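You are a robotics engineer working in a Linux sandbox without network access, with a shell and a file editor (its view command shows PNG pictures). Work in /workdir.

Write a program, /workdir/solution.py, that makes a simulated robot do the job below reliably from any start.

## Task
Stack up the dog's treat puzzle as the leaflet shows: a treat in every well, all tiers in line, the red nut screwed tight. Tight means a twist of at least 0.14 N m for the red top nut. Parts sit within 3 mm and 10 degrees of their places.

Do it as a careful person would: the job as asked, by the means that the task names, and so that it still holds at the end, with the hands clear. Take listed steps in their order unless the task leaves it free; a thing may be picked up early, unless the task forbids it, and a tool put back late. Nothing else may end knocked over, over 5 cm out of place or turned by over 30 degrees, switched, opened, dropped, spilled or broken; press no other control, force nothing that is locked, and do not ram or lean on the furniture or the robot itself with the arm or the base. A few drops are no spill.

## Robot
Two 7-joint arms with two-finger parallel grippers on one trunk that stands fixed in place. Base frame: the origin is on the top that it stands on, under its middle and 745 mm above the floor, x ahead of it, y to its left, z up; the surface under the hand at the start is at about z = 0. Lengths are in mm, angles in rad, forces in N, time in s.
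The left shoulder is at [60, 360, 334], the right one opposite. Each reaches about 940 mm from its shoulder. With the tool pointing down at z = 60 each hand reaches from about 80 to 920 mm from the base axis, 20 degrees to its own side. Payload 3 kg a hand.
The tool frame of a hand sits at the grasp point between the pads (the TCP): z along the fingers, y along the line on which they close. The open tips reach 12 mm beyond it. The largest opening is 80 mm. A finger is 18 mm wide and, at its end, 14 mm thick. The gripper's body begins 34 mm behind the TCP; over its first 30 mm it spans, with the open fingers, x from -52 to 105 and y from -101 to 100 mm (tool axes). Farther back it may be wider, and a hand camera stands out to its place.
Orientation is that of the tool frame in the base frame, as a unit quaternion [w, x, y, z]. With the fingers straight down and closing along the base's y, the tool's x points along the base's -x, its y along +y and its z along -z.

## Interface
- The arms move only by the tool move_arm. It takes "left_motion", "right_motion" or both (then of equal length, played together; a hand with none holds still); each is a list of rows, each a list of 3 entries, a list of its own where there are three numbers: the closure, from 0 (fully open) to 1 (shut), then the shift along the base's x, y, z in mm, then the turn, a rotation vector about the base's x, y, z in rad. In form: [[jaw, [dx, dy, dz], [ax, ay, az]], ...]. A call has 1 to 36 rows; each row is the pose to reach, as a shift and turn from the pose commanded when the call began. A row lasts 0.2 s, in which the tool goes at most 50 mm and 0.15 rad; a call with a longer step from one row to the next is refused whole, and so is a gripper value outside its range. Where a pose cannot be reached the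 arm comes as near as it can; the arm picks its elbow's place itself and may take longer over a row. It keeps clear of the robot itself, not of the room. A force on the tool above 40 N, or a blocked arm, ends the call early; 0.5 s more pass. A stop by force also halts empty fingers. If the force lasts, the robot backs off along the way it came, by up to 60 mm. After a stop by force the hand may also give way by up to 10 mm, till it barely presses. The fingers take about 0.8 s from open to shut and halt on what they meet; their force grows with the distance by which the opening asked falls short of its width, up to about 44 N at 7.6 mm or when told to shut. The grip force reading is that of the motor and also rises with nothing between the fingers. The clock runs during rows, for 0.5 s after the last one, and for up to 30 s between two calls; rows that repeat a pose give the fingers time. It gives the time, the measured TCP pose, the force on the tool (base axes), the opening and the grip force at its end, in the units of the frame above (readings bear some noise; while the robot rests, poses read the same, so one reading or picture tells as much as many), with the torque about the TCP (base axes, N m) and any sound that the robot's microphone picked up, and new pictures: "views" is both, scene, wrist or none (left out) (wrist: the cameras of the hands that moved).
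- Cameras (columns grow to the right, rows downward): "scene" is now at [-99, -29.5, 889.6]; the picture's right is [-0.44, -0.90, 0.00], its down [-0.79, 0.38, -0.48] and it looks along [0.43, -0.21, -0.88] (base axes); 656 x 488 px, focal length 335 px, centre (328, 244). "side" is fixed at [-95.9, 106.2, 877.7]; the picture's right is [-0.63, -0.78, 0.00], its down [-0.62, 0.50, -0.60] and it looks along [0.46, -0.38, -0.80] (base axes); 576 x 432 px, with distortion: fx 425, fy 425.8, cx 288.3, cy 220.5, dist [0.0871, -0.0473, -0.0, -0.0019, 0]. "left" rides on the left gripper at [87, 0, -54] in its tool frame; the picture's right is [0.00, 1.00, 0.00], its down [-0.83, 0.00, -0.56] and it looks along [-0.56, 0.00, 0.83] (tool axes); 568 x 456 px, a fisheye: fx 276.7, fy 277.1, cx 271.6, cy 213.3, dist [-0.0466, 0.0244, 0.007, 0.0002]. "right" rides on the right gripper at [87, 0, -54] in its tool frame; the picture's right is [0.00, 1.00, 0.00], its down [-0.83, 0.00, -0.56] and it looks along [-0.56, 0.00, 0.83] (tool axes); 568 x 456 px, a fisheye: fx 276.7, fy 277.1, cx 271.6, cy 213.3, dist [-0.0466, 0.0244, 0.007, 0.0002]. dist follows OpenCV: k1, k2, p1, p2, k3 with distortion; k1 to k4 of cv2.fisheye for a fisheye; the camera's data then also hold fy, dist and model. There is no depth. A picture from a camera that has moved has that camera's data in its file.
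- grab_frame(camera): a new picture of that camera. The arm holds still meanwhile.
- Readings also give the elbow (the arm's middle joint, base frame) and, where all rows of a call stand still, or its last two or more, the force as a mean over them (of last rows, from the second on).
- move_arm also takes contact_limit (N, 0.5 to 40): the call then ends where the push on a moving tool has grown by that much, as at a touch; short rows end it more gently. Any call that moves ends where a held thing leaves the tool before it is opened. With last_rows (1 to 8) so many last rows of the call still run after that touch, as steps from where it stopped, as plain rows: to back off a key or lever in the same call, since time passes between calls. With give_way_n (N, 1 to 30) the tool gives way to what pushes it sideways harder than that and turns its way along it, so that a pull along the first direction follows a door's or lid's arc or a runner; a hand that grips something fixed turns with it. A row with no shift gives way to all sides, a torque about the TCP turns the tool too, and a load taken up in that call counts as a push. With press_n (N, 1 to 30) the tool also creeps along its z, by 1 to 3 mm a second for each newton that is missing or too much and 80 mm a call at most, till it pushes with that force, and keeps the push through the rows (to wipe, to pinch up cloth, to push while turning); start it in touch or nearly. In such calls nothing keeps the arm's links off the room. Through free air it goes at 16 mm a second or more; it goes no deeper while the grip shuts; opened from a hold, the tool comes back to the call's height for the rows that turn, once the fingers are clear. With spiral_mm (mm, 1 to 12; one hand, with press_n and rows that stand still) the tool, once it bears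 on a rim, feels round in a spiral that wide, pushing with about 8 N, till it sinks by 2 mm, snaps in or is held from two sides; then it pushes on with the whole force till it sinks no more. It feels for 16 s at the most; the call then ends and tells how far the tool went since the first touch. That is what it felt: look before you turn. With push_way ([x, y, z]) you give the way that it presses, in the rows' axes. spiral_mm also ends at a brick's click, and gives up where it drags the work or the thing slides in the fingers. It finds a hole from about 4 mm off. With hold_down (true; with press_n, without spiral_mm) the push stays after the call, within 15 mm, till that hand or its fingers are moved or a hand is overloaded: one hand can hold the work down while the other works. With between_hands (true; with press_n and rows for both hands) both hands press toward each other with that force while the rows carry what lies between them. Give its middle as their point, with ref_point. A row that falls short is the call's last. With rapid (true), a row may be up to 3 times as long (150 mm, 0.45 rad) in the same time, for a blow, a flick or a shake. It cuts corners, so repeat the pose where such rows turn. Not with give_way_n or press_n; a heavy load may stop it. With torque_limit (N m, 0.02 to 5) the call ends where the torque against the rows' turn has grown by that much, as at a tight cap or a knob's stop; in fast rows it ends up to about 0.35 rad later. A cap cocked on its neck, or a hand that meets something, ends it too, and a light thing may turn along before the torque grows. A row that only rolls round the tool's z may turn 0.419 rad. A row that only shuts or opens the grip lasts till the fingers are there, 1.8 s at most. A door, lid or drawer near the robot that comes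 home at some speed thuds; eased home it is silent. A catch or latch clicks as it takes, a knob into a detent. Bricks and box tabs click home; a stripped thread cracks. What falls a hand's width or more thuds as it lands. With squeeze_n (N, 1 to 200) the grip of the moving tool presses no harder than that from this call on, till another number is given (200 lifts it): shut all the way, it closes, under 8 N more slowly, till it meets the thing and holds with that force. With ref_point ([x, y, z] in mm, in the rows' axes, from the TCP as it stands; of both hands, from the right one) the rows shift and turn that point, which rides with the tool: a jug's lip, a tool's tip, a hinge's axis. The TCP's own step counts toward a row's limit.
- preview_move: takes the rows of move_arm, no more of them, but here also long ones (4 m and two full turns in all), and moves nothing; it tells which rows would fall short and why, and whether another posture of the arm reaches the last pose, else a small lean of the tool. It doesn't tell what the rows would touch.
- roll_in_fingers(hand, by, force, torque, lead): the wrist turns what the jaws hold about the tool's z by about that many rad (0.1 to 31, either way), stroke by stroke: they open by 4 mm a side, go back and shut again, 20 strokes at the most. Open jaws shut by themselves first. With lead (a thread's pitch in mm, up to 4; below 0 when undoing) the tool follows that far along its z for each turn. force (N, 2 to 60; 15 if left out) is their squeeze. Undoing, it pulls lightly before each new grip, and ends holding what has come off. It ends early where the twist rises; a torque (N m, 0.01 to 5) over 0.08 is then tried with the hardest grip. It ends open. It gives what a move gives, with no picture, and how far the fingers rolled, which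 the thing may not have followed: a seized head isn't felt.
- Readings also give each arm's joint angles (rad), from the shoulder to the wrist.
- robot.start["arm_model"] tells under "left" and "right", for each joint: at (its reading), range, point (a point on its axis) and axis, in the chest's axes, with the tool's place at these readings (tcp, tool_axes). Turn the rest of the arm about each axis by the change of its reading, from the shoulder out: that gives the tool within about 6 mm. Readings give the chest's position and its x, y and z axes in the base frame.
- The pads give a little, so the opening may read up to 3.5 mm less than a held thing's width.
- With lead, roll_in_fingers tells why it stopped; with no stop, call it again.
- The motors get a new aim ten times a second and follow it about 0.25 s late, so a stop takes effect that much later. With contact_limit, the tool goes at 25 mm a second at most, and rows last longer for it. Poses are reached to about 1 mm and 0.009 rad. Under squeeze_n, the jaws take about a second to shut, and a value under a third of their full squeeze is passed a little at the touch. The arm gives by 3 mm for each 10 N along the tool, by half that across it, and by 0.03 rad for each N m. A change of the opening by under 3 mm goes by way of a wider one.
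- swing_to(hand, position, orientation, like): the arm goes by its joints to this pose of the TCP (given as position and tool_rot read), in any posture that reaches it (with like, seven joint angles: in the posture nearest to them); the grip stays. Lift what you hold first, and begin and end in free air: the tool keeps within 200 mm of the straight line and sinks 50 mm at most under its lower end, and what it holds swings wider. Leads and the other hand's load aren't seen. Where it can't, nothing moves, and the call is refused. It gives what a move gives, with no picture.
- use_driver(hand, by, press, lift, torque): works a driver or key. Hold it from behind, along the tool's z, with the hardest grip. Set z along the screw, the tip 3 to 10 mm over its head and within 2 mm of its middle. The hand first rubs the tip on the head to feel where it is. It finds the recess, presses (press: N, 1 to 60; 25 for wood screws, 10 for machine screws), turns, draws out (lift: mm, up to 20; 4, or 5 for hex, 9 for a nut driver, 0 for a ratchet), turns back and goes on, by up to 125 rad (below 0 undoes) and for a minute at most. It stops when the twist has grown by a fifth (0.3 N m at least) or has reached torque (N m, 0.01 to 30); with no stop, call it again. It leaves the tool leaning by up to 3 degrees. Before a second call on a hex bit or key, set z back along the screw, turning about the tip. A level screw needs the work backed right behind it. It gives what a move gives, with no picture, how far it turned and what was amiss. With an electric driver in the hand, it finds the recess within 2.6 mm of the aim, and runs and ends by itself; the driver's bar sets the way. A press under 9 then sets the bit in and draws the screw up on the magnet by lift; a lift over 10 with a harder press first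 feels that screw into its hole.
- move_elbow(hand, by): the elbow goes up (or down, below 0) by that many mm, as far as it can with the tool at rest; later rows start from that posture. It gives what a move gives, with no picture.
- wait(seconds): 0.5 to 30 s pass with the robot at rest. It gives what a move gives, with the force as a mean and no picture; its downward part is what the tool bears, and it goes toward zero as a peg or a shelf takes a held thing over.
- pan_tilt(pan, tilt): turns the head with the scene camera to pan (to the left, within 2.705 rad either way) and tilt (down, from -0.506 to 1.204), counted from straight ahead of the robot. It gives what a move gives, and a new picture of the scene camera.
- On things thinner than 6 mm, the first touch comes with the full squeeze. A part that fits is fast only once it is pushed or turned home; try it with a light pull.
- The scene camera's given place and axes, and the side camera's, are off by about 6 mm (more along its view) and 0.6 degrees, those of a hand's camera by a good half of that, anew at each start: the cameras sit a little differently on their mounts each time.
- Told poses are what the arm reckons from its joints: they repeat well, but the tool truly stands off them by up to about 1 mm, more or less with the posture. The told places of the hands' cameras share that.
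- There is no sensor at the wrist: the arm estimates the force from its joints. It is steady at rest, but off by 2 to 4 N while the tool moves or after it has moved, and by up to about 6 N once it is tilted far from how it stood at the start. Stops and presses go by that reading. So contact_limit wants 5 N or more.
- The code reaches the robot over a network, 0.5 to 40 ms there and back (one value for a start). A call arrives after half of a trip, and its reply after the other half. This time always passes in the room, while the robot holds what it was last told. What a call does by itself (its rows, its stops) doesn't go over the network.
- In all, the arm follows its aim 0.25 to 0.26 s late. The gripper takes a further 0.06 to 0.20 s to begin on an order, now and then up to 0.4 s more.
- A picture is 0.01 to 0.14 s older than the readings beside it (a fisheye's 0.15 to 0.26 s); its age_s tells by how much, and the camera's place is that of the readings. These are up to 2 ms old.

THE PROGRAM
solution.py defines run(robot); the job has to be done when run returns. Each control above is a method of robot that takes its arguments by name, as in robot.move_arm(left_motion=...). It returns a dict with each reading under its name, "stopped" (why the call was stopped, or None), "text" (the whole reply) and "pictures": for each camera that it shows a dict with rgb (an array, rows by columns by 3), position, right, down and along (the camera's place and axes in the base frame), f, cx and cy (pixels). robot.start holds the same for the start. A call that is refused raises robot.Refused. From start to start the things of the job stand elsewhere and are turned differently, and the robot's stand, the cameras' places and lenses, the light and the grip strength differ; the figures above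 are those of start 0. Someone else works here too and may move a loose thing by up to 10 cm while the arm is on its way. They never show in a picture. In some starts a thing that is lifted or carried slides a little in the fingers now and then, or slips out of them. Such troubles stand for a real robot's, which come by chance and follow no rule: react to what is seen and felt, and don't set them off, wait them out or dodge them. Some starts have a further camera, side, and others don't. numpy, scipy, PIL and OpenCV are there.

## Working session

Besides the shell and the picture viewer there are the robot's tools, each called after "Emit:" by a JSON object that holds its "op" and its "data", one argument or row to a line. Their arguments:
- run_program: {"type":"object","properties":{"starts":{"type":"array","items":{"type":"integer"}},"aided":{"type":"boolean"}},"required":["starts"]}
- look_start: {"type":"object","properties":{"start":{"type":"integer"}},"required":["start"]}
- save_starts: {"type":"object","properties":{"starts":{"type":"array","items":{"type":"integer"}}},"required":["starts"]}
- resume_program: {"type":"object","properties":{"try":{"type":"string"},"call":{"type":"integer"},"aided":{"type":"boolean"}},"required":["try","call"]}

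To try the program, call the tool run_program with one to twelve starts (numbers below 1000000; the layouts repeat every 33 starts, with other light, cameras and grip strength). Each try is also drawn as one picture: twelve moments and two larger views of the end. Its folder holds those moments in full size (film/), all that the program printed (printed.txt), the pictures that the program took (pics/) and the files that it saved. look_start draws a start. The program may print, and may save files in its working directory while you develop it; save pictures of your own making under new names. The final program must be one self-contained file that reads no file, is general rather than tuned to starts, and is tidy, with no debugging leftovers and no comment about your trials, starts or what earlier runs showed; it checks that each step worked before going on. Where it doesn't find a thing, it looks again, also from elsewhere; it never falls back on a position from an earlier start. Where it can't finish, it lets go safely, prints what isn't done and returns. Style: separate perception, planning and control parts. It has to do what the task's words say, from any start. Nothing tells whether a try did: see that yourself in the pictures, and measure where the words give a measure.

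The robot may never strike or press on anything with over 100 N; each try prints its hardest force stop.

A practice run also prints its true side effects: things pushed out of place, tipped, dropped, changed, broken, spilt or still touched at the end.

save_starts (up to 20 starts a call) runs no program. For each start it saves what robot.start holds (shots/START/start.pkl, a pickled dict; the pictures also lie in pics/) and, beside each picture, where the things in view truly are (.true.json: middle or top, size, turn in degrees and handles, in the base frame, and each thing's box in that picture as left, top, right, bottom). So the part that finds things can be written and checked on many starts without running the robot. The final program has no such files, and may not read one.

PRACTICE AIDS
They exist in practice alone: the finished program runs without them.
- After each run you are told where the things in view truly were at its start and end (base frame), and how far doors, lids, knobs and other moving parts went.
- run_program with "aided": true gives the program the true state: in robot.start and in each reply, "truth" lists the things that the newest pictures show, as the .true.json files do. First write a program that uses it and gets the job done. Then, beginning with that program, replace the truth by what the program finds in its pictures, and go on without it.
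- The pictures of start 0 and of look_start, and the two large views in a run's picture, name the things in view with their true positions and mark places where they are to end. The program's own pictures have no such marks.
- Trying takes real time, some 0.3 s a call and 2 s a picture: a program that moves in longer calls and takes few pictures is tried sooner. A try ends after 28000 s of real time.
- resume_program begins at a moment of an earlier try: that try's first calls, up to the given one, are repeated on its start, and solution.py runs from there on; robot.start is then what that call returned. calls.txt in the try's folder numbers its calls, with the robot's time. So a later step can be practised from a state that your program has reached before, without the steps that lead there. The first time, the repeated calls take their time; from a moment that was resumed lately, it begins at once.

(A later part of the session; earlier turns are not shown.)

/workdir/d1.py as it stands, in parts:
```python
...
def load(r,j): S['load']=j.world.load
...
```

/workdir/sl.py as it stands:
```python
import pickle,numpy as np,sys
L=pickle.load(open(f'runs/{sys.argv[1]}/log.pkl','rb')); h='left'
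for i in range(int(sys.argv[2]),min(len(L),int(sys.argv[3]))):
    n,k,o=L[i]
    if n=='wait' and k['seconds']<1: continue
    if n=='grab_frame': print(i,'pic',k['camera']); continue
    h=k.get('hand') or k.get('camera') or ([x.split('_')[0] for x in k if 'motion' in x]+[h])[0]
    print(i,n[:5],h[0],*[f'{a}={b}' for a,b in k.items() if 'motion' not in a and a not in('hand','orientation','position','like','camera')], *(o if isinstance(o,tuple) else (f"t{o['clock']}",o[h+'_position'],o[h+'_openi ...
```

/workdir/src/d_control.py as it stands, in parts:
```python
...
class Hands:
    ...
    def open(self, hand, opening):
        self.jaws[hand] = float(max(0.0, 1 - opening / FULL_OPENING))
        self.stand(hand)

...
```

Emit:
{"op": "run_program", "data": {
  "starts": [3,6,12,9,34,38,49,53],
  "aided": true
}}

```text
start 3: the program ran to its end; ended at 729 s after 343 calls; force stops 0; side effects: none; picture: runs/026_start3/film.png
truly, at the start (base frame, mm): teal puzzle tier middle [680.0, -409.0, 19.0], turned 121.0 degrees; orange puzzle tier middle [318.0, -71.0, 21.0], turned -135.0 degrees; purple puzzle tier middle [196.0, 50.0, 18.0], turned 3.0 degrees; yellow puzzle cover middle [552.0, -304.0, 17.0], turned -135.0 degrees; round dog treat middle [278.0, -381.0, 8.0], turned -44.0 degrees; round dog treat middle [501.0, -412.0, 18.0], turned 33.0 degrees; round dog treat middle [414.0, -95.0, 18.0], turned -175.0 degrees; round dog treat middle [464.0, -215.0, 18.0], turned 48.0 degrees; round dog treat middle [97.0, -72.0, 12.0], turned 69.0 degrees; round dog treat middle [495.0, -182.0, 18.0], turned -107.0 degrees; round dog treat middle [449.0, -160.0, 18.0], turned 48.0 degrees; round dog treat middle [445.0, -505.0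, 12.0], turned -30.0 degrees; red top nut middle [471.0, -112.0, 21.0], turned 139.0 degrees; puzzle leaflet middle [635.0, -63.0, 133.0], turned -45.0 degrees; puzzle base middle [357.0, -265.0, 74.0], turned -45.0 degrees; white toy board middle [400.0, -223.0, 5.0], turned -45.0 degrees
truly, at the end (base frame, mm): teal puzzle tier middle [358.0, -265.0, 55.0], turned 135.0 degrees; orange puzzle tier middle [357.0, -266.0, 77.0], turned 135.0 degrees; purple puzzle tier middle [622.0, -368.0, 21.0], turned -150.0 degrees; yellow puzzle cover middle [552.0, -304.0, 17.0], turned -135.0 degrees; round dog treat middle [278.0, -381.0, 8.0], turned -44.0 degrees; round dog treat middle [501.0, -412.0, 18.0], turned 33.0 degrees; round dog treat middle [414.0, -95.0, 18.0], turned -175.0 degrees; round dog treat middle [464.0, -215.0, 18.0], turned 48.0 degrees; round dog treat middle [97.0, -72.0, 12.0], turned 69.0 degrees; round dog treat middle [495.0, -182.0, 18.0], turned -107.0 degrees; round dog treat middle [462.0, -154.0, 18.0], turned 45.0 degrees; round dog treat middle [446.0, -505.0, 12.0], turned -30.0 degrees; red top nut middle [471.0, -112.0, 21.0], turned 139.0 degrees
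in: the right arm finds no way to its goal
Trying again: the right arm finds no way to its goal
Trying again: the right arm finds no way to its goal
Trying again: the right arm finds no way to its goal
Trying again: the right arm finds no way to its goal
Trying again: the right arm finds no way to its goal
Trying again: the right arm finds no way to its goal
Trying again: the right arm finds no way to its goal
Trying again: the right arm finds no way to its goal
Trying again: the right arm finds no way to its goal
Trying again: the right arm finds no way to its goal
Trying again: the right arm finds no way to its goal
Trying again: the right arm finds no way to its goal
Trying again: the right arm finds no way to its goal
Trying again: the right arm finds no way to its goal
Trying again: the right arm finds no way to its goal
Trying again: the right arm finds no way to its goal
Trying again: the right arm finds no way to its goal
Trying again: the right arm finds no way to its goal
Trying again: the right arm finds no way to its goal
Trying again: the right arm finds no way to its goal
Trying again: the right arm finds no way to its goal
Giving up: no try succeeded
Trying again: the right arm finds no way to its goal
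Trying again: the right arm finds no way to its goal
Trying again: the right arm finds no way to its goal
Trying again: the right arm finds no way to its goal
Trying again: the right arm finds no way to its goal
Trying again: the right arm finds no way to its goal
Trying again: the right arm finds no way to its goal
Trying again: the right arm finds no way to its goal
Trying again: the right arm finds no way to its goal
Trying again: the right arm finds no way to its goal
Trying again: the right arm finds no way to its goal
Trying again: the right arm finds no way to its goal
Trying again: the right arm finds no way to its goal
Trying again: the right arm finds no way to its goal
Trying again: the right arm finds no way to its goal
Trying again: the right arm finds no way to its goal
Trying again: the right arm finds no way to its goal
Trying again: the right arm finds no way to its goal
Trying again: the right arm finds no way to its goal
Trying again: the right arm finds no way to its goal
Trying again: the right arm finds no way to its goal
324-343 laid purple (was 180)
Not done: the purple tier is not in its place; the yellow cover is not in its place; the red nut is not in its place
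S13 1.0. r 1.0. r
MB 281 real 1876 s; cpu 344 calls 344

start 6: the program ran to its end; ended at 927 s after 426 calls; force stops 0; side effects: tower teal was dropped, not set down; tower purple was dropped, not set down; tower cover was dropped, not set down; tower orange was dropped, not set down; picture: runs/026_start6/film.png
truly, at the start (base frame, mm): teal puzzle tier middle [453.0, -544.0, 11.0], turned 140.0 degrees; orange puzzle tier middle [318.0, -71.0, 21.0], turned -135.0 degrees; purple puzzle tier middle [251.0, 35.0, 21.0], turned 25.0 degrees; yellow puzzle cover middle [552.0, -304.0, 17.0], turned -135.0 degrees; round dog treat middle [190.0, -175.0, 18.0], turned -45.0 degrees; round dog treat middle [364.0, -425.0, 8.0], turned 112.0 degrees; round dog treat middle [397.0, -143.0, 18.0], turned -149.0 degrees; round dog treat middle [578.0, -495.0, 13.0], turned 125.0 degrees; round dog treat middle [243.0, -170.0, 18.0], turned -74.0 degrees; round dog treat middle [547.0, -530.0, 12.0], turned 138.0 degrees; round dog treat middle [125.0, -36.0, 8.0], turned 41.0 degrees; round dog treat middle [485.0, -404.0, 18.0], turned -24.0 degrees; red top nut middle [438.0, -209.0, 21.0], turned -102.0 degrees; puzzle leaflet middle [629.0, -64.0, 133.0], turned -45.0 degrees; puzzle base middle [357.0, -265.0, 74.0], turned -45.0 degrees; white toy board middle [400.0, -223.0, 5.0], turned -45.0 degrees
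truly, at the end (base frame, mm): teal puzzle tier middle [357.0, -266.0, 55.0], turned -43.0 degrees; orange puzzle tier middle [358.0, -265.0, 77.0], turned -45.0 degrees; purple puzzle tier middle [357.0, -265.0, 99.0], turned 134.0 degrees; yellow puzzle cover middle [357.0, -265.0, 117.0], turned -45.0 degrees; round dog treat middle [190.0, -175.0, 18.0], turned -45.0 degrees; round dog treat middle [343.0, -445.0, 8.0], turned 97.0 degrees; round dog treat middle [400.0, -139.0, 18.0], turned -149.0 degrees; round dog treat middle [578.0, -495.0, 12.0], turned 124.0 degrees; round dog treat middle [243.0, -170.0, 18.0], turned -74.0 degrees; round dog treat middle [547.0, -530.0, 12.0], turned 138.0 degrees; round dog treat middle [125.0, -36.0, 8.0], turned 41.0 degrees; round dog treat middle [485.0, -404.0, 18.0], turned -24.0 degrees; red top nut middle [357.0, -265.0, 136.0], turned -70.0 degrees
experiment middrop
   (slip injected) 50
Trying again: the teal tier is not between the fingers
64 studied teal [('[372 -363 30]', 14)] true [([370.0, -364.0, 30.0], 13, -43.0)]
Trying again: the teal tier is not between the fingers
88 studied teal [('[343 -389 21]', 17)] true [([342.0, -389.0, 20.0], 16, -38.0)]
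98-107 laid teal (was 16)
   (slip injected) 144
Trying again: the orange tier is not between the fingers
158 studied orange [('[370 -193 34]', 25)] true [([370.0, -193.0, 33.0], 24, -45.0)]
168-177 laid orange (was 25)
   (slip injected) 213
Trying again: the purple tier is not between the fingers
229 studied purple [('[372 -137 32]', 171)] true [([372.0, -137.0, 33.0], 171, 158.0)]
239-257 laid purple (was 171)
267 studied purple [('[329 -77 21]', 0)] true [([330.0, -77.0, 21.0], 0, 150.0)]
   (slip injected) 304
Trying again: the yellow cover is not between the fingers
318 studied yellow [('[523 -182 17]', 0)] true [([522.0, -183.0, 17.0], 0, -54.0)]
   (slip injected) 356
Trying again: the red nut is not between the fingers
370 studied red [('[427 -222 21]', 0)] true [([426.0, -221.0, 21.0], 0, -164.0)]
380-389 laid red (was 0)
The puzzle is stacked and its nut is tight.
S13 r 1.4. r 1.0. r 1.0. 1.0. r 0.0.
MB 285 real 2047 s; cpu 136 calls 427

start 12: the program ran to its end; ended at 1055 s after 524 calls; force stops 0; side effects: tower teal was dropped, not set down; tower purple was dropped, not set down; tower orange was dropped, not set down; tower cover was dropped, not set down; picture: runs/026_start12/film.png
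truly, at the start (base frame, mm): teal puzzle tier middle [648.0, -407.0, 21.0], turned -19.0 degrees; orange puzzle tier middle [349.0, -116.0, 21.0], turned 135.0 degrees; purple puzzle tier middle [255.0, -7.0, 21.0], turned -135.0 degrees; yellow puzzle cover middle [552.0, -304.0, 17.0], turned -135.0 degrees; round dog treat middle [438.0, -207.0, 18.0], turned -77.0 degrees; round dog treat middle [405.0, -506.0, 8.0], turned -132.0 degrees; round dog treat middle [190.0, -100.0, 18.0], turned 166.0 degrees; round dog treat middle [448.0, -554.0, 8.0], turned -11.0 degrees; round dog treat middle [156.0, -6.0, 12.0], turned -138.0 degrees; round dog treat middle [235.0, -294.0, 8.0], turned 1.0 degrees; round dog treat middle [268.0, -329.0, 8.0], turned -85.0 degrees; round dog treat middle [496.0, -239.0, 18.0], turned 160.0 degrees; red top nut middle [453.0, -124.0, 21.0], turned 110.0 degrees; puzzle leaflet middle [629.0, -64.0, 133.0], turned -45.0 degrees; puzzle base middle [357.0, -265.0, 74.0], turned -45.0 degrees; white toy board middle [400.0, -223.0, 5.0], turned -45.0 degrees
truly, at the end (base frame, mm): teal puzzle tier middle [357.0, -266.0, 55.0], turned -46.0 degrees; orange puzzle tier middle [356.0, -266.0, 77.0], turned 131.0 degrees; purple puzzle tier middle [357.0, -265.0, 99.0], turned 133.0 degrees; yellow puzzle cover middle [357.0, -265.0, 117.0], turned 134.0 degrees; round dog treat middle [449.0, -201.0, 18.0], turned -80.0 degrees; round dog treat middle [405.0, -506.0, 8.0], turned -132.0 degrees; round dog treat middle [190.0, -100.0, 18.0], turned 166.0 degrees; round dog treat middle [448.0, -554.0, 8.0], turned -11.0 degrees; round dog treat middle [156.0, -6.0, 12.0], turned -138.0 degrees; round dog treat middle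 [235.0, -294.0, 8.0], turned 1.0 degrees; round dog treat middle [268.0, -329.0, 8.0], turned -85.0 degrees; round dog treat middle [496.0, -239.0, 18.0], turned 160.0 degrees; red top nut middle [357.0, -265.0, 136.0], turned -60.0 degrees
truly, parts that move: fridge door turns from 0 (shut) to 112 (open) degrees: 0 at the start, 0 to 0 on the way, 0 at the end
experiment middrop
   (slip injected) 51
Trying again: the teal tier is not between the fingers
65 studied teal [('[448 -293 45]', 34)] true [([448.0, -293.0, 45.0], 33, -49.0)]
Trying again: the teal tier needs another grip
79-89 laid teal (was 34)
   (slip injected) 128
Trying again: the orange tier is not between the fingers
142 studied orange [('[360 -174 29]', 20)] true [([360.0, -174.0, 30.0], 20, 141.0)]
152-162 laid orange (was 20)
203 studied purple [('[300 -90 21]', 0)] true [([299.0, -89.0, 21.0], 0, -132.0)]
   (slip injected) 220
Trying again: the purple tier is not between the fingers
234 studied purple [('[412 -143 21]', 180)] true [([411.0, -143.0, 21.0], 180, -26.0)]
Trying again: the right arm finds no way to its goal
Trying again: the right arm finds no way to its goal
Trying again: the right arm finds no way to its goal
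Trying again: the right arm finds no way to its goal
Trying again: the right arm finds no way to its goal
Trying again: the right arm finds no way to its goal
Trying again: the right arm finds no way to its goal
Trying again: the right arm finds no way to its goal
Trying again: the right arm finds no way to its goal
Trying again: the right arm finds no way to its goal
   !270 refused swing_to it found no way there; nothing moved
   !272 refused swing_to it found no way there; nothing moved
267-290 laid purple (was 180)
299 studied purple [('[529 -442 21]', 0)] true [([529.0, -443.0, 21.0], 0, 180.0)]
   (slip injected) 335
Trying again: the yellow cover is not between the fingers
349 studied yellow [('[473 -166 17]', 180)] true [([472.0, -167.0, 17.0], 180, 165.0)]
359-370 laid yellow (was 180)
379 studied yellow [('[507 -399 17]', 180)] true [([506.0, -400.0, 17.0], 180, -150.0)]
389-409 laid yellow (was 180)
418 studied yellow [('[493 -385 17]', 0)] true [([492.0, -386.0, 17.0], 0, 60.0)]
   (slip injected) 454
Trying again: the red nut is not between the fingers
468 studied red [('[402 -199 21]', 0)] true [([401.0, -199.0, 21.0], 0, -143.0)]
478-487 laid red (was 0)
The puzzle is stacked and its nut is tight.
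S13 1.4. r 1.0. p r 1.0. r r 1.0. r 0.0.
MB 301 real 2386 s; cpu 143 calls 525

start 9: the program ran to its end; ended at 1007 s after 492 calls; force stops 1, the hardest at 40 N; side effects: tower orange was dropped, not set down; tower cover was dropped, not set down; tower teal was dropped, not set down; tower purple was dropped, not set down; picture: runs/026_start9/film.png
truly, at the start (base frame, mm): teal puzzle tier middle [700.0, -406.0, 17.0], turned -161.0 degrees; orange puzzle tier middle [417.0, -97.0, 21.0], turned 123.0 degrees; purple puzzle tier middle [216.0, -11.0, 21.0], turned -110.0 degrees; yellow puzzle cover middle [564.0, -324.0, 17.0], turned -135.0 degrees; round dog treat middle [244.0, -306.0, 8.0], turned 26.0 degrees; round dog treat middle [516.0, -295.0, 18.0], turned 63.0 degrees; round dog treat middle [197.0, -216.0, 18.0], turned 126.0 degrees; round dog treat middle [282.0, -393.0, 8.0], turned 9.0 degrees; round dog treat middle [209.0, -276.0, 12.0], turned 136.0 degrees; round dog treat middle [511.0, -193.0, 18.0], turned -147.0 degrees; round dog treat middle [144.0, -247.0, 8.0], turned -42.0 degrees; round dog treat middle [373.0, -482.0, 8.0], turned 18.0 degrees; red top nut middle [460.0, -459.0, 21.0], turned 44.0 degrees; puzzle leaflet middle [629.0, -64.0, 133.0], turned -45.0 degrees; puzzle base middle [357.0, -265.0, 74.0], turned -45.0 degrees; white toy board middle [400.0, -223.0, 5.0], turned -45.0 degrees
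truly, at the end (base frame, mm): teal puzzle tier middle [357.0, -265.0, 55.0], turned -45.0 degrees; orange puzzle tier middle [357.0, -265.0, 77.0], turned 136.0 degrees; purple puzzle tier middle [357.0, -265.0, 99.0], turned 135.0 degrees; yellow puzzle cover middle [357.0, -264.0, 117.0], turned 136.0 degrees; round dog treat middle [244.0, -306.0, 8.0], turned 26.0 degrees; round dog treat middle [532.0, -287.0, 18.0], turned 39.0 degrees; round dog treat middle [197.0, -216.0, 18.0], turned 126.0 degrees; round dog treat middle [282.0, -393.0, 8.0], turned 9.0 degrees; round dog treat middle [209.0, -276.0, 12.0], turned 136.0 degrees; round dog treat middle [511.0, -192.0, 18.0], turned -147.0 degrees; round dog treat middle [144.0, -247.0, 8.0], turned -42.0 degrees; round dog treat middle [373.0, -482.0, 8.0], turned 18.0 degrees; red top nut middle [357.0, -265.0, 136.0], turned -76.0 degrees
experiment middrop
   (slip injected) 50
Trying again: the teal tier is not between the fingers
64 studied teal [('[448 -272 31]', 25)] true [([447.0, -272.0, 31.0], 23, 116.0)]
75-88 laid teal (was 25)
   (slip injected) 136
Trying again: the orange tier is not between the fingers
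152 studied orange [('[384 -188 27]', 17)] true [([384.0, -187.0, 28.0], 17, 135.0)]
164-174 laid orange (was 17)
   (slip injected) 212
Trying again: the purple tier is not between the fingers
226 studied purple [('[365 -146 21]', 180)] true [([365.0, -144.0, 21.0], 180, -39.0)]
   !257 move_arm stopped in row 3 (right hand): the held thing left the tool; the commanded pose is now the measured one
240-261 laid purple (was 180)
270 studied purple [('[393 -115 21]', 0)] true [([392.0, -116.0, 21.0], 0, 146.0)]
   (slip injected) 308
Trying again: the yellow cover is not between the fingers
322 studied yellow [('[444 -273 27]', 19)] true [([443.0, -273.0, 28.0], 20, 117.0)]
Trying again: the yellow cover is not between the fingers
346 studied yellow [('[468 -260 17]', 0)] true [([467.0, -260.0, 17.0], 0, 114.0)]
   !353 move_arm stopped in row 3 (right hand): the force on the tool passed its limit at 40 N (the readings are from after the
356 t591 dragged yellow by [-17.9 67.7 0.0] now [449.9 -192.7 17.1]
367 t608 dragged yellow by [-17.9 67.7 0.0] now [444.5 -190.3 17.0]
   !389 swing_to stopped (right hand): the held thing left the tool; the commanded pose is now the measured one
Trying again: the yellow cover is not between the fingers
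404 studied yellow [('[446 -157 24]', 6)] true [([445.0, -157.0, 24.0], 7, 130.0)]
   (slip injected) 442
Trying again: the red nut is not between the fingers
456 studied red [('[374 -302 135]', 0)] true [([373.0, -302.0, 135.0], 2, 75.0)]
The puzzle is stacked and its nut is tight.
S13 r p 1.0. r 1.0. r 1.0. p r 1.0. 0.0.
MB 329 real 2157 s; cpu 126 calls 493

start 34: the program ran to its end; ended at 799 s after 398 calls; force stops 0; side effects: none; picture: runs/026_start34/film.png
truly, at the start (base frame, mm): teal puzzle tier middle [663.0, -447.0, 16.0], turned 63.0 degrees; orange puzzle tier middle [269.0, 38.0, 21.0], turned -57.0 degrees; purple puzzle tier middle [151.0, 25.0, 17.0], turned -43.0 degrees; yellow puzzle cover middle [522.0, -352.0, 17.0], turned 47.0 degrees; round dog treat middle [480.0, -264.0, 18.0], turned 22.0 degrees; round dog treat middle [371.0, -129.0, 18.0], turned -120.0 degrees; round dog treat middle [185.0, -272.0, 8.0], turned -134.0 degrees; round dog treat middle [663.0, -327.0, 18.0], turned -25.0 degrees; round dog treat middle [99.0, -214.0, 8.0], turned -37.0 degrees; round dog treat middle [499.0, -217.0, 18.0], turned -54.0 degrees; round dog treat middle [474.0, -93.0, 18.0], turned 172.0 degrees; round dog treat middle [511.0, -156.0, 18.0], turned 143.0 degrees; red top nut middle [403.0, -460.0, 18.0], turned 133.0 degrees; puzzle leaflet middle [661.0, -90.0, 133.0], turned -46.0 degrees; white toy board middle [400.0, -223.0, 5.0], turned -45.0 degrees; puzzle base middle [357.0, -265.0, 74.0], turned -45.0 degrees
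truly, at the end (base frame, mm): teal puzzle tier middle [355.0, -264.0, 55.0], turned -46.0 degrees; orange puzzle tier middle [355.0, -264.0, 77.0], turned -45.0 degrees; purple puzzle tier middle [355.0, -265.0, 99.0], turned -45.0 degrees; yellow puzzle cover middle [356.0, -265.0, 117.0], turned -45.0 degrees; round dog treat middle [393.0, -302.0, 34.0], turned -176.0 degrees; round dog treat middle [319.0, -227.0, 34.0], turned 59.0 degrees; round dog treat middle [318.0, -226.0, 56.0], turned -119.0 degrees; round dog treat middle [392.0, -302.0, 77.0], turned -105.0 degrees; round dog treat middle [319.0, -227.0, 99.0], turned -113.0 degrees; round dog treat middle [392.0, -301.0, 56.0], turned -143.0 degrees; round dog treat middle [393.0, -302.0, 99.0], turned -151.0 degrees; round dog treat middle [318.0, -227.0, 78.0], turned -52.0 degrees; red top nut middle [356.0, -264.0, 136.0], turned -151.0 degrees
experiment full
   !243 swing_to stopped (left hand): the held thing left the tool; the commanded pose is now the measured one
Trying again: the treat is not between the fingers
258 studied treat [('[452 -227 17]', 0)] true 
340 studied red [('[403 -459 18]', 25)] true [([403.0, -460.0, 18.0], 24, 133.0)]
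350-360 laid red (was 24)
The puzzle is stacked and its nut is tight.
S13 0.7. 0.7. 0.0. 0.7. 0.7. 1.0. 0.7. 0.7. 1.4. 0.7. 0.7. 1.4. p r 0.0.
MB 237 real 1936 s; cpu 90 calls 399

start 38: the program ran to its end; ended at 855 s after 450 calls; force stops 0; side effects: none; picture: runs/026_start38/film.png
truly, at the start (base frame, mm): teal puzzle tier middle [690.0, -411.0, 18.0], turned -28.0 degrees; orange puzzle tier middle [368.0, -69.0, 21.0], turned -62.0 degrees; purple puzzle tier middle [183.0, 36.0, 17.0], turned -150.0 degrees; yellow puzzle cover middle [473.0, -536.0, 15.0], turned 74.0 degrees; round dog treat middle [140.0, -107.0, 18.0], turned 162.0 degrees; round dog treat middle [383.0, -449.0, 12.0], turned 134.0 degrees; round dog treat middle [131.0, -251.0, 8.0], turned 117.0 degrees; round dog treat middle [485.0, -393.0, 18.0], turned 150.0 degrees; round dog treat middle [95.0, -165.0, 8.0], turned -112.0 degrees; round dog treat middle [216.0, -325.0, 8.0], turned -33.0 degrees; round dog treat middle [307.0, -393.0, 8.0], turned -45.0 degrees; round dog treat middle [624.0, -461.0, 12.0], turned -131.0 degrees; red top nut middle [510.0, -163.0, 21.0], turned -153.0 degrees; puzzle leaflet middle [629.0, -64.0, 133.0], turned -45.0 degrees; puzzle base middle [357.0, -265.0, 74.0], turned -45.0 degrees; white toy board middle [400.0, -223.0, 5.0], turned -45.0 degrees
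truly, at the end (base frame, mm): teal puzzle tier middle [357.0, -266.0, 55.0], turned -45.0 degrees; orange puzzle tier middle [357.0, -266.0, 77.0], turned -43.0 degrees; purple puzzle tier middle [357.0, -266.0, 99.0], turned -45.0 degrees; yellow puzzle cover middle [357.0, -266.0, 117.0], turned 136.0 degrees; round dog treat middle [320.0, -227.0, 34.0], turned -103.0 degrees; round dog treat middle [320.0, -229.0, 77.0], turned -128.0 degrees; round dog treat middle [395.0, -303.0, 99.0], turned -71.0 degrees; round dog treat middle [394.0, -303.0, 56.0], turned 15.0 degrees; round dog treat middle [320.0, -228.0, 56.0], turned -67.0 degrees; round dog treat middle [320.0, -229.0, 99.0], turned -19.0 degrees; round dog treat middle [394.0, -303.0, 34.0], turned -166.0 degrees; round dog treat middle [395.0, -303.0, 78.0], turned -160.0 degrees; red top nut middle [357.0, -265.0, 136.0], turned -32.0 degrees
experiment full
   !45 refused swing_to it found no way there; nothing moved
200-211 laid treat (was 90)
249-260 laid treat (was 88)
315-326 laid treat (was 0)
359-370 laid treat (was 0)
The puzzle is stacked and its nut is tight.
S13 0.7. 1.6. p 0.0. 0.7. p 0.7. 1.0. r 0.7. r 1.6. 1.0. r 0.7. r 1.6. 1.0. 0.0.
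MB 260 real 2024 s; cpu 111 calls 451

start 49: the program ran to its end; ended at 795 s after 403 calls; force stops 1, the hardest at 40 N; side effects: none; picture: runs/026_start49/film.png
truly, at the start (base frame, mm): teal puzzle tier middle [635.0, -355.0, 21.0], turned 48.0 degrees; orange puzzle tier middle [318.0, -71.0, 21.0], turned -135.0 degrees; purple puzzle tier middle [212.0, 3.0, 21.0], turned -69.0 degrees; yellow puzzle cover middle [552.0, -304.0, 17.0], turned -135.0 degrees; round dog treat middle [411.0, -435.0, 18.0], turned -43.0 degrees; round dog treat middle [485.0, -543.0, 12.0], turned 17.0 degrees; round dog treat middle [222.0, -321.0, 8.0], turned -82.0 degrees; round dog treat middle [404.0, -187.0, 18.0], turned 126.0 degrees; round dog treat middle [468.0, -99.0, 18.0], turned 10.0 degrees; round dog treat middle [325.0, -388.0, 12.0], turned 134.0 degrees; round dog treat middle [117.0, -209.0, 8.0], turned -78.0 degrees; round dog treat middle [502.0, -206.0, 18.0], turned -113.0 degrees; red top nut middle [672.0, -418.0, 11.0], turned 65.0 degrees; puzzle leaflet middle [629.0, -64.0, 133.0], turned -45.0 degrees; puzzle base middle [357.0, -265.0, 74.0], turned -45.0 degrees; white toy board middle [400.0, -223.0, 5.0], turned -45.0 degrees
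truly, at the end (base frame, mm): teal puzzle tier middle [357.0, -265.0, 55.0], turned -45.0 degrees; orange puzzle tier middle [357.0, -266.0, 77.0], turned -45.0 degrees; purple puzzle tier middle [357.0, -265.0, 99.0], turned -45.0 degrees; yellow puzzle cover middle [357.0, -265.0, 117.0], turned 135.0 degrees; round dog treat middle [393.0, -303.0, 78.0], turned 2.0 degrees; round dog treat middle [320.0, -227.0, 99.0], turned 155.0 degrees; round dog treat middle [394.0, -303.0, 99.0], turned 9.0 degrees; round dog treat middle [395.0, -303.0, 34.0], turned -83.0 degrees; round dog treat middle [319.0, -227.0, 56.0], turned -110.0 degrees; round dog treat middle [320.0, -227.0, 34.0], turned 28.0 degrees; round dog treat middle [319.0, -228.0, 77.0], turned -49.0 degrees; round dog treat middle [395.0, -302.0, 56.0], turned 66.0 degrees; red top nut middle [357.0, -265.0, 136.0], turned -55.0 degrees
experiment full
68-80 laid treat (was 91)
91 studied treat [('[210 -165 18]', 0)] true 
   !278 swing_to stopped (left hand): the force on the tool passed its limit at 40 N (the readings are from after the stop); th
Trying again: the left arm finds no way to its goal
306 studied treat [('[486 -542 13]', 28)] true 
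316-325 laid treat (was 29)
The puzzle is stacked and its nut is tight.
S13 0.7. r 0.7. 1.0. 0.7. 0.7. 1.0. 1.6. 0.7. 1.0. 0.7. p r 0.7. 1.0. 0.0.
MB 238 real 1888 s; cpu 98 calls 404

start 53: the program ran to its end; ended at 1024 s after 504 calls; force stops 0; side effects: none; picture: runs/026_start53/film.png
truly, at the start (base frame, mm): teal puzzle tier middle [615.0, -368.0, 21.0], turned -135.0 degrees; orange puzzle tier middle [318.0, -71.0, 21.0], turned -135.0 degrees; purple puzzle tier middle [255.0, -7.0, 21.0], turned -135.0 degrees; yellow puzzle cover middle [552.0, -304.0, 17.0], turned -135.0 degrees; round dog treat middle [148.0, -12.0, 8.0], turned 150.0 degrees; round dog treat middle [320.0, -353.0, 18.0], turned -142.0 degrees; round dog treat middle [486.0, -145.0, 18.0], turned -151.0 degrees; round dog treat middle [662.0, -425.0, 12.0], turned 52.0 degrees; round dog treat middle [433.0, -94.0, 18.0], turned -55.0 degrees; round dog treat middle [392.0, -157.0, 18.0], turned 46.0 degrees; round dog treat middle [228.0, 59.0, 12.0], turned -87.0 degrees; round dog treat middle [593.0, -493.0, 8.0], turned -5.0 degrees; red top nut middle [412.0, -483.0, 11.0], turned -59.0 degrees; puzzle leaflet middle [629.0, -64.0, 133.0], turned -45.0 degrees; puzzle base middle [357.0, -265.0, 74.0], turned -45.0 degrees; white toy board middle [400.0, -223.0, 5.0], turned -45.0 degrees
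truly, at the end (base frame, mm): teal puzzle tier middle [357.0, -266.0, 55.0], turned -45.0 degrees; orange puzzle tier middle [357.0, -266.0, 77.0], turned -49.0 degrees; purple puzzle tier middle [357.0, -266.0, 99.0], turned -45.0 degrees; yellow puzzle cover middle [357.0, -266.0, 117.0], turned -39.0 degrees; round dog treat middle [394.0, -303.0, 56.0], turned 106.0 degrees; round dog treat middle [393.0, -303.0, 34.0], turned 97.0 degrees; round dog treat middle [392.0, -306.0, 77.0], turned -34.0 degrees; round dog treat middle [321.0, -228.0, 99.0], turned 115.0 degrees; round dog treat middle [321.0, -228.0, 56.0], turned 110.0 degrees; round dog treat middle [320.0, -227.0, 34.0], turned -149.0 degrees; round dog treat middle [395.0, -304.0, 99.0], turned 66.0 degrees; round dog treat middle [321.0, -226.0, 78.0], turned 111.0 degrees; red top nut middle [357.0, -265.0, 136.0], turned -60.0 degrees
experiment full
118 studied treat [('[149 -13 7]', 0)] true 
Trying again: the orange tier did not slide down the post
186-196 laid orange (was 0)
259 studied treat [('[594 -493 8]', 0)] true 
273 studied treat [('[662 -426 12]', 90)] true 
Trying again: the purple tier did not slide down the post
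319-329 laid purple (was 0)
360-370 laid treat (was 27)
407-417 laid treat (was 88)
The puzzle is stacked and its nut is tight.
S13 0.7. 0.7. 1.0. p 0.7. 2.1. 1.0. 4.3. p p 1.6. 1.0. r 2.2. r 1.6. 1.0. p 0.0.
MB 254 real 2440 s; cpu 109 calls 505
```

```bash
cd /workdir; cat runs/026_start53/trace.txt; python3 sl.py 026_start53 168 190; echo; python3 sl.py 026_start49 268 284; echo; python3 sl.py 026_start9 346 368
```

```text
32 t59 survey 13 parts; mounts [1.7 0.6 -3.2] [-1.8 -2.0 -1.5]
44 t108 take treat l [320.4 -353.1 17.6] tilt 0  
57 t121   check treat True 1v [0.9 0.5] true off [-0.7 0.0 0.5] tilt 0
67 t135 take treat l [391.7 -156.8 17.2] tilt 0  
79 t149   check treat True 1v [0.5 -0.9] true off [-0.0 0.7 0.5] tilt 0
90 t168 take teal r [615.6 -368.1 21.5] tilt 0  
99 t181   check teal True 1v [0.4 -0.2 1.3 0.2] true off [0.7 -0.7 0.0] tilt 0 yaw 0
108 t198 take treat l [149.0 -12.6 10.4] tilt 29 REPLAN 
127 t231 take treat l [147.7 -10.4 7.8] tilt 0  
140 t243   check treat True 1v [0.2 0.1] true off [0.7 0.0 0.5] tilt 0
150 t257 take treat l [433.3 -94.0 17.3] tilt 0  
162 t271   check treat True 1v [-0.9 -0.9] true off [2.1 0.0 0.5] tilt 0
172 t289 take orange l [318.0 -71.7 20.7] tilt 0  
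206 t362 take orange l [168.1 -145.1 20.4] tilt 0  
218 t392   check orange True 1v [0.2 0.9 -0.4 -3.5] true off [0.7 -0.7 0.0] tilt 0 yaw -3
228 t409 take treat l [485.9 -144.9 17.0] tilt 0  
240 t424   check treat True 1v [-0.8 0.2] true off [0.7 -4.2 0.5] tilt 0
249 t437 take treat r [593.3 -492.4 11.3] tilt 23 REPLAN 
263 t463 take treat r [662.2 -425.5 12.0] tilt 90 REPLAN 
282 t494 take treat r [594.0 -492.9 8.0] tilt 0  
294 t505   check treat True 1v [0.4 1.0] true off [0.7 1.4 0.5] tilt 0
305 t524 take purple l [257.0 -6.2 20.4] tilt 0  
338 t599 take purple l [377.1 -100.2 20.3] tilt 0  
348 t616   check purple True 1v [0.2 0.3 -0.7 -0.1] true off [0.7 -0.7 0.0] tilt 0 yaw 0
359 t637 take treat l [227.8 59.6 12.2] tilt 27  RELAY
380 t661 take treat l [420.2 -144.3 17.2] tilt 0  
395 t682   check treat True 2v [-0.6 -0.0] true off [2.2 0.0 -0.5] tilt 0
406 t701 take treat r [669.2 -431.2 14.5] tilt 88  RELAY
428 t731 take treat l [447.5 -170.5 17.3] tilt 0  
443 t749   check treat True 2v [1.2 -1.5] true off [1.4 0.7 0.5] tilt 0
454 t764 take yellow r [551.5 -303.8 17.2] tilt 0  
463 t774   check yellow True 1v [-0.4 -0.4 1.5 -0.3] true off [0.7 -0.7 0.0] tilt 0 yaw 6
468 t781 take red r [412.1 -482.5 11.4] tilt 0 REPLAN 
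478 t795 take red r [411.9 -482.5 12.1] tilt 0  
503 t1021   check red True 1v [0.2 0.3 1.9 -0.1] true off [-0.0 0.0 0.8] tilt 0
169 pic left
170 move_ l contact_limit=9.0 t286.5 [346.1, -44.4, 29.8] 70.2 0.0 [0.4, 0.0, -0.5]  
171 move_ l squeeze_n=200 t288.1 [346.1, -44.3, 29.9] 54.1 34.7 [0.3, -0.4, -0.8]  
172 move_ l t289.4 [350.3, -49.6, 114.7] 54.1 34.8 [0.0, -1.2, -3.6]  
173 swing l t296.4 [392.3, -177.7, 180.7] 54.1 34.7 [0.0, 0.4, -1.7]  
175 pic left
176 move_ l t298.8 [330.2, -238.8, 170.6] 54.1 34.4 [0.9, 0.8, -1.8]  
177 move_ l contact_limit=14 t301.0 [329.7, -238.6, 139.9] 54.1 34.6 [-0.4, -0.4, -2.3] stopped in row 2 (left hand): the force on the tool changed by as much 
178 move_ l press_n=8 spiral_mm=5 t305.8 [329.3, -238.4, 112.8] 54.1 34.9 [0.0, -1.7, -0.8] stopped in row 3 (left hand): it sank and bears again, or is held from 
179 move_ l contact_limit=14 t306.9 [329.3, -238.2, 112.1] 54.1 35.0 [1.3, -1.6, -2.4] stopped in row 1 (left hand): the force on the tool changed by as much 
180 move_ l press_n=8 spiral_mm=5 t311.7 [328.7, -238.9, 103.3] 54.1 34.7 [1.3, -1.7, -0.5] stopped in row 3 (left hand): it sank and bears again, or is held from 
181 move_ l contact_limit=14 t312.9 [328.7, -238.9, 102.8] 54.1 34.2 [1.7, -2.1, -0.3] stopped in row 1 (left hand): the force on the tool changed by as much 
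182 move_ l press_n=8 spiral_mm=5 t327.3 [327.7, -239.9, 95.6] 54.0 34.2 [2.1, -0.9, -0.7] stopped in row 3 (left hand): it sank and bears again, or is held from 
183 move_ l contact_limit=14 t328.4 [327.5, -239.9, 95.1] 54.0 34.3 [2.1, -2.1, -2.0] stopped in row 1 (left hand): the force on the tool changed by as much 
184 move_ l press_n=8 spiral_mm=5 t336.4 [327.4, -240.0, 91.8] 54.0 34.2 [1.0, -0.5, -1.3] stopped in row 3 (left hand): it sank and bears again, or is held from 
185 move_ l t337.9 [327.2, -239.8, 190.0] 54.0 34.6 [1.6, 0.4, -4.5]  
187 pic left
188 swing l t344.8 [250.9, -116.3, 116.2] 54.0 34.4 [1.3, -1.9, -1.7]  
189 move_ l t345.9 [200.6, -165.1, 76.2] 54.0 34.3 [2.0, -0.3, -1.5]  

268 move_ l t421.0 [235.6, -302.7, 101.7] 39.4 0.0 [0.2, 0.3, 1.1]  
270 pic left
271 move_ l t423.6 [226.1, -313.8, 43.4] 39.4 0.0 [-0.7, 0.3, 0.0]  
273 pic left
274 move_ l contact_limit=9.0 t427.8 [223.6, -320.3, 19.9] 39.4 0.0 [-0.7, 0.1, 0.5]  
275 move_ l squeeze_n=5 t430.1 [223.6, -320.3, 19.9] 23.1 7.0 [-0.6, 0.3, 0.2]  
276 move_ l t431.4 [234.7, -299.9, 103.5] 23.1 7.2 [0.0, -0.3, -0.6]  
277 move_ l t432.9 [304.8, -300.3, 182.6] 23.1 6.9 [-0.8, 0.1, -0.9]  
278 swing l t434.9 [658.9, -46.6, 380.5] 23.1 6.7 [-1.9, -2.4, -0.5] stopped (left hand): the force on the tool passed its limit at 40 N (t 
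279 swing l t437.0 [392.6, -303.9, 170.5] 23.1 6.8 [0.3, 1.2, 1.1]  
281 pic left
282 move_ l t439.2 [394.0, -302.0, 140.8] 23.1 6.5 [-0.5, 0.2, 0.3]  

346 swing r t581.2 [462.1, -261.3, 123.1] 30.0 0.2 [-1.1, 1.8, 0.6]  
347 move_ r t581.9 [462.2, -261.4, 123.2] 30.0 0.1 [-1.1, 1.7, 0.6]  
349 pic right
350 move_ r t584.6 [461.9, -260.8, 42.6] 30.0 0.1 [0.6, 2.5, 0.9]  
351 move_ r contact_limit=5 t586.4 [462.9, -261.2, 37.4] 30.0 0.1 [-0.2, 2.4, 0.9] stopped in row 6 (right hand): the force on the tool changed by as muc 
352 move_ r press_n=8 push_way=[0, 0, -1] t587.8 [463.1, -261.2, 37.3] 30.0 0.0 [-2.3, 1.9, 6.6]  
353 move_ r press_n=8 push_way=[0, 0, -1] t588.7 [463.1, -257.7, 37.7] 30.0 0.3 [-1.1, 1.0, 2.1] stopped in row 3 (right hand): the force on the tool passed its limit  
354 move_ r t590.1 [462.1, -258.8, 122.3] 30.0 0.0 [0.4, 1.2, 0.2]  
356 pic right
357 swing r t596.5 [462.2, -261.1, 123.3] 30.0 0.0 [-1.5, 1.3, 0.0]  
358 move_ r t597.3 [462.1, -261.0, 123.2] 30.0 0.0 [-1.3, 1.6, -0.1]  
360 pic right
361 move_ r t599.9 [462.2, -260.2, 42.8] 30.0 0.0 [-1.3, 2.9, 0.9]  
362 move_ r contact_limit=5 t601.6 [462.1, -260.1, 37.5] 30.0 0.1 [-2.4, 2.1, 2.2] stopped in row 6 (right hand): the force on the tool changed by as muc 
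363 move_ r press_n=8 push_way=[0, 0, -1] t602.9 [462.3, -260.0, 37.5] 30.0 0.0 [-4.9, 1.4, 9.2]  
364 move_ r press_n=8 push_way=[0, 0, -1] t606.0 [444.6, -193.0, 37.5] 29.3 0.2 [-0.5, -4.6, 9.1]  
365 move_ r t607.4 [443.5, -192.5, 120.7] 30.0 0.1 [-1.2, 0.6, 0.0]  
367 pic right
```

```bash
cd /workdir && python3 - <<'EOF'
import pickle,numpy as np
np.set_printoptions(precision=2,suppress=True,linewidth=200)
L=pickle.load(open('runs/026_start49/log.pkl','rb'))
for i in range(276,281):
    n,k,o=L[i]; print(i,n,{a:np.array(b) for a,b in k.items() if a in('position','like')},o['left_position'],o['left_joint angles'],o['left_elbow'])
print(L[278][2]['text'])
L=pickle.load(open('runs/026_start9/log.pkl','rb')); print(L[353][1]); print(L[353][2]['text'])
EOF
ls runs/026_start49/film runs/026_start49/pics | head -30
```

```text
276 move_arm {} [234.7, -299.9, 103.5] [0.351, 1.121, 1.094, 1.747, -1.077, 0.812, -3.403] [318.1, 188.1, 437.0]
277 move_arm {} [304.8, -300.3, 182.6] [0.258, 1.068, 1.201, 1.651, -0.942, 0.967, -3.576] [322.1, 210.9, 460.1]
278 swing_to {'position': array([677.37,  -6.29, 429.8 ]), 'like': array([ 0.28,  0.43,  0.41,  1.32, -0.4 ,  1.26, -3.17])} [658.9, -46.6, 380.5] [0.216, 0.457, 0.525, 1.436, -0.415, 1.114, -3.208] [250.1, 276.1, 586.2]
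279 swing_to {'position': array([ 393.16, -303.59,  170.18]), 'like': array([ 1.14,  0.67, -0.02,  1.57, -0.22,  0.69, -2.38])} [392.6, -303.9, 170.5] [1.107, 0.674, 0.023, 1.571, -0.258, 0.693, -2.353] [175.0, 125.2, 529.0]
280 wait {} [392.9, -303.6, 170.3] [1.105, 0.674, 0.024, 1.573, -0.258, 0.693, -2.356] [175.9, 125.0, 528.9]
clock: 434.9
left_position: [658.9, -46.6, 380.5]
left_tool_rot: [-0.049, 0.895, -0.426, 0.12]
left_wrist_force: [-1.9, -2.4, -0.5]
left_moment: [0.05, -0.02, -0.09]
left_opening: 23.1
left_gripper_force: 6.7
left_joint angles: [0.216, 0.457, 0.525, 1.436, -0.415, 1.114, -3.208]
left_elbow: [250.1, 276.1, 586.2]
right_position: [219.4, -770.9, 367.7]
right_tool_rot: [0.001, 0.197, 0.98, -0.002]
right_wrist_force: [-0.5, -0.8, -1.9]
right_moment: [-0.09, -0.13, -0.33]
right_opening: 33.7
right_gripper_force: 0.1
right_joint angles: [-1.143, -0.353, -0.052, 2.353, -0.019, 1.136, -0.789]
right_elbow: [43.0, -333.0, 659.0]
chest position: [-0.0, -0.1, 334.0]
chest axes: [[1.0, 0.0002, 0.0], [-0.0002, 1.0, 0.0], [0.0, 0.0, 1.0]]
head pan, tilt: [-0.178, 1.075]
stops so far: 1, the hardest at 40 N
stopped (left hand): the force on the tool passed its limit at 40 N (the readings are from after the stop); the commanded pose is now the measured one
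{'right_motion': [[0.625, [-1.379867688176795, 5.204810083313541, 0.0], [0.0, 0.0, 0.0]], [0.625, [-2.75973537635359, 10.409620166627082, 0.0], [0.0, 0.0, 0.0]], [0.625, [-4.139603064530386, 15.614430249940623, 0.0], [0.0, 0.0, 0.0]], [0.625, [-5.51947075270718, 20.819240333254164, 0.0], [0.0, 0.0, 0.0]], [0.625, [-6.899338440883976, 26.024050416567704, 0.0], [0.0, 0.0, 0.0]], [0.625, [-8.279206129060771, 31.228860499881247, 0.0], [0.0, 0.0, 0.0]], [0.625, [-9.659073817237566, 36.43367058319479, 0.0], [0.0, 0.0, 0.0]], [0.625, [-11.03894150541436, 41.63848066650833, 0.0], [0.0, 0.0, 0.0]], [0.625, [-12.418809193591157, 46.84329074982187, 0.0], [0.0, 0.0, 0.0]], [0.625, [-13.798676881767951, 52.04810083313541, 0.0], [0.0, 0.0, 0.0]], [0.625, [-15.178544569944746, 57.252910916448954, 0.0], [0.0, 0.0, 0.0]], [0.625, [-16.558412258121542, 62.45772099976249, 0.0], [0.0, 0.0, 0.0]], [0.625, [-17.938279946298337, 67.66253108307603, 0.0], [0.0, 0.0, 0.0]]], 'press_n': 8, 'push_way': [0, 0, -1]}
clock: 588.7
left_position: [255.5, 81.1, 414.6]
left_tool_rot: [-0.001, 0.463, 0.887, 0.0]
left_wrist_force: [-0.1, -0.8, 0.1]
left_moment: [0.06, -0.21, 0.13]
left_opening: 63.6
left_gripper_force: 0.1
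left_joint angles: [0.929, -0.698, 0.024, 2.498, 0.017, 1.342, -0.019]
left_elbow: [-25.0, 471.0, 628.9]
right_position: [463.1, -257.7, 37.7]
right_tool_rot: [0.01, 0.989, 0.074, -0.129]
right_wrist_force: [-1.1, 1.0, 2.1]
right_moment: [-0.15, -0.11, 0.03]
right_opening: 30.0
right_gripper_force: 0.3
right_joint angles: [0.155, 0.361, 0.079, 2.473, -0.012, 0.569, -3.046]
right_elbow: [245.0, -324.1, 601.1]
right joints allow a turn about the tool's z of: [5.76, -1.222]
chest position: [0.1, -0.0, 333.9]
chest axes: [[1.0, 0.0, 0.0], [0.0, 1.0, 0.0], [0.0, 0.0, 1.0]]
head pan, tilt: [-0.468, 1.063]
stops so far: 1, the hardest at 40 N
stopped in row 3 (right hand): the force on the tool passed its limit at 40 N (the readings are from after the stop); the commanded pose is now the measured one
runs/026_start49/film:
00_0s.png
01_29s.png
02_95s.png
03_119s.png
04_151s.png
05_188s.png
06_250s.png
07_312s.png
08_387s.png
09_480s.png
10_638s.png
11_795s.png

runs/026_start49/pics:
000_left.json
000_left.png
000_right.json
000_right.png
000_scene.json
000_scene.png
000_side.json
000_side.png
005_right.json
005_right.png
010_right.json
010_right.png
013_right.json
013_right.png
017_right.json
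```

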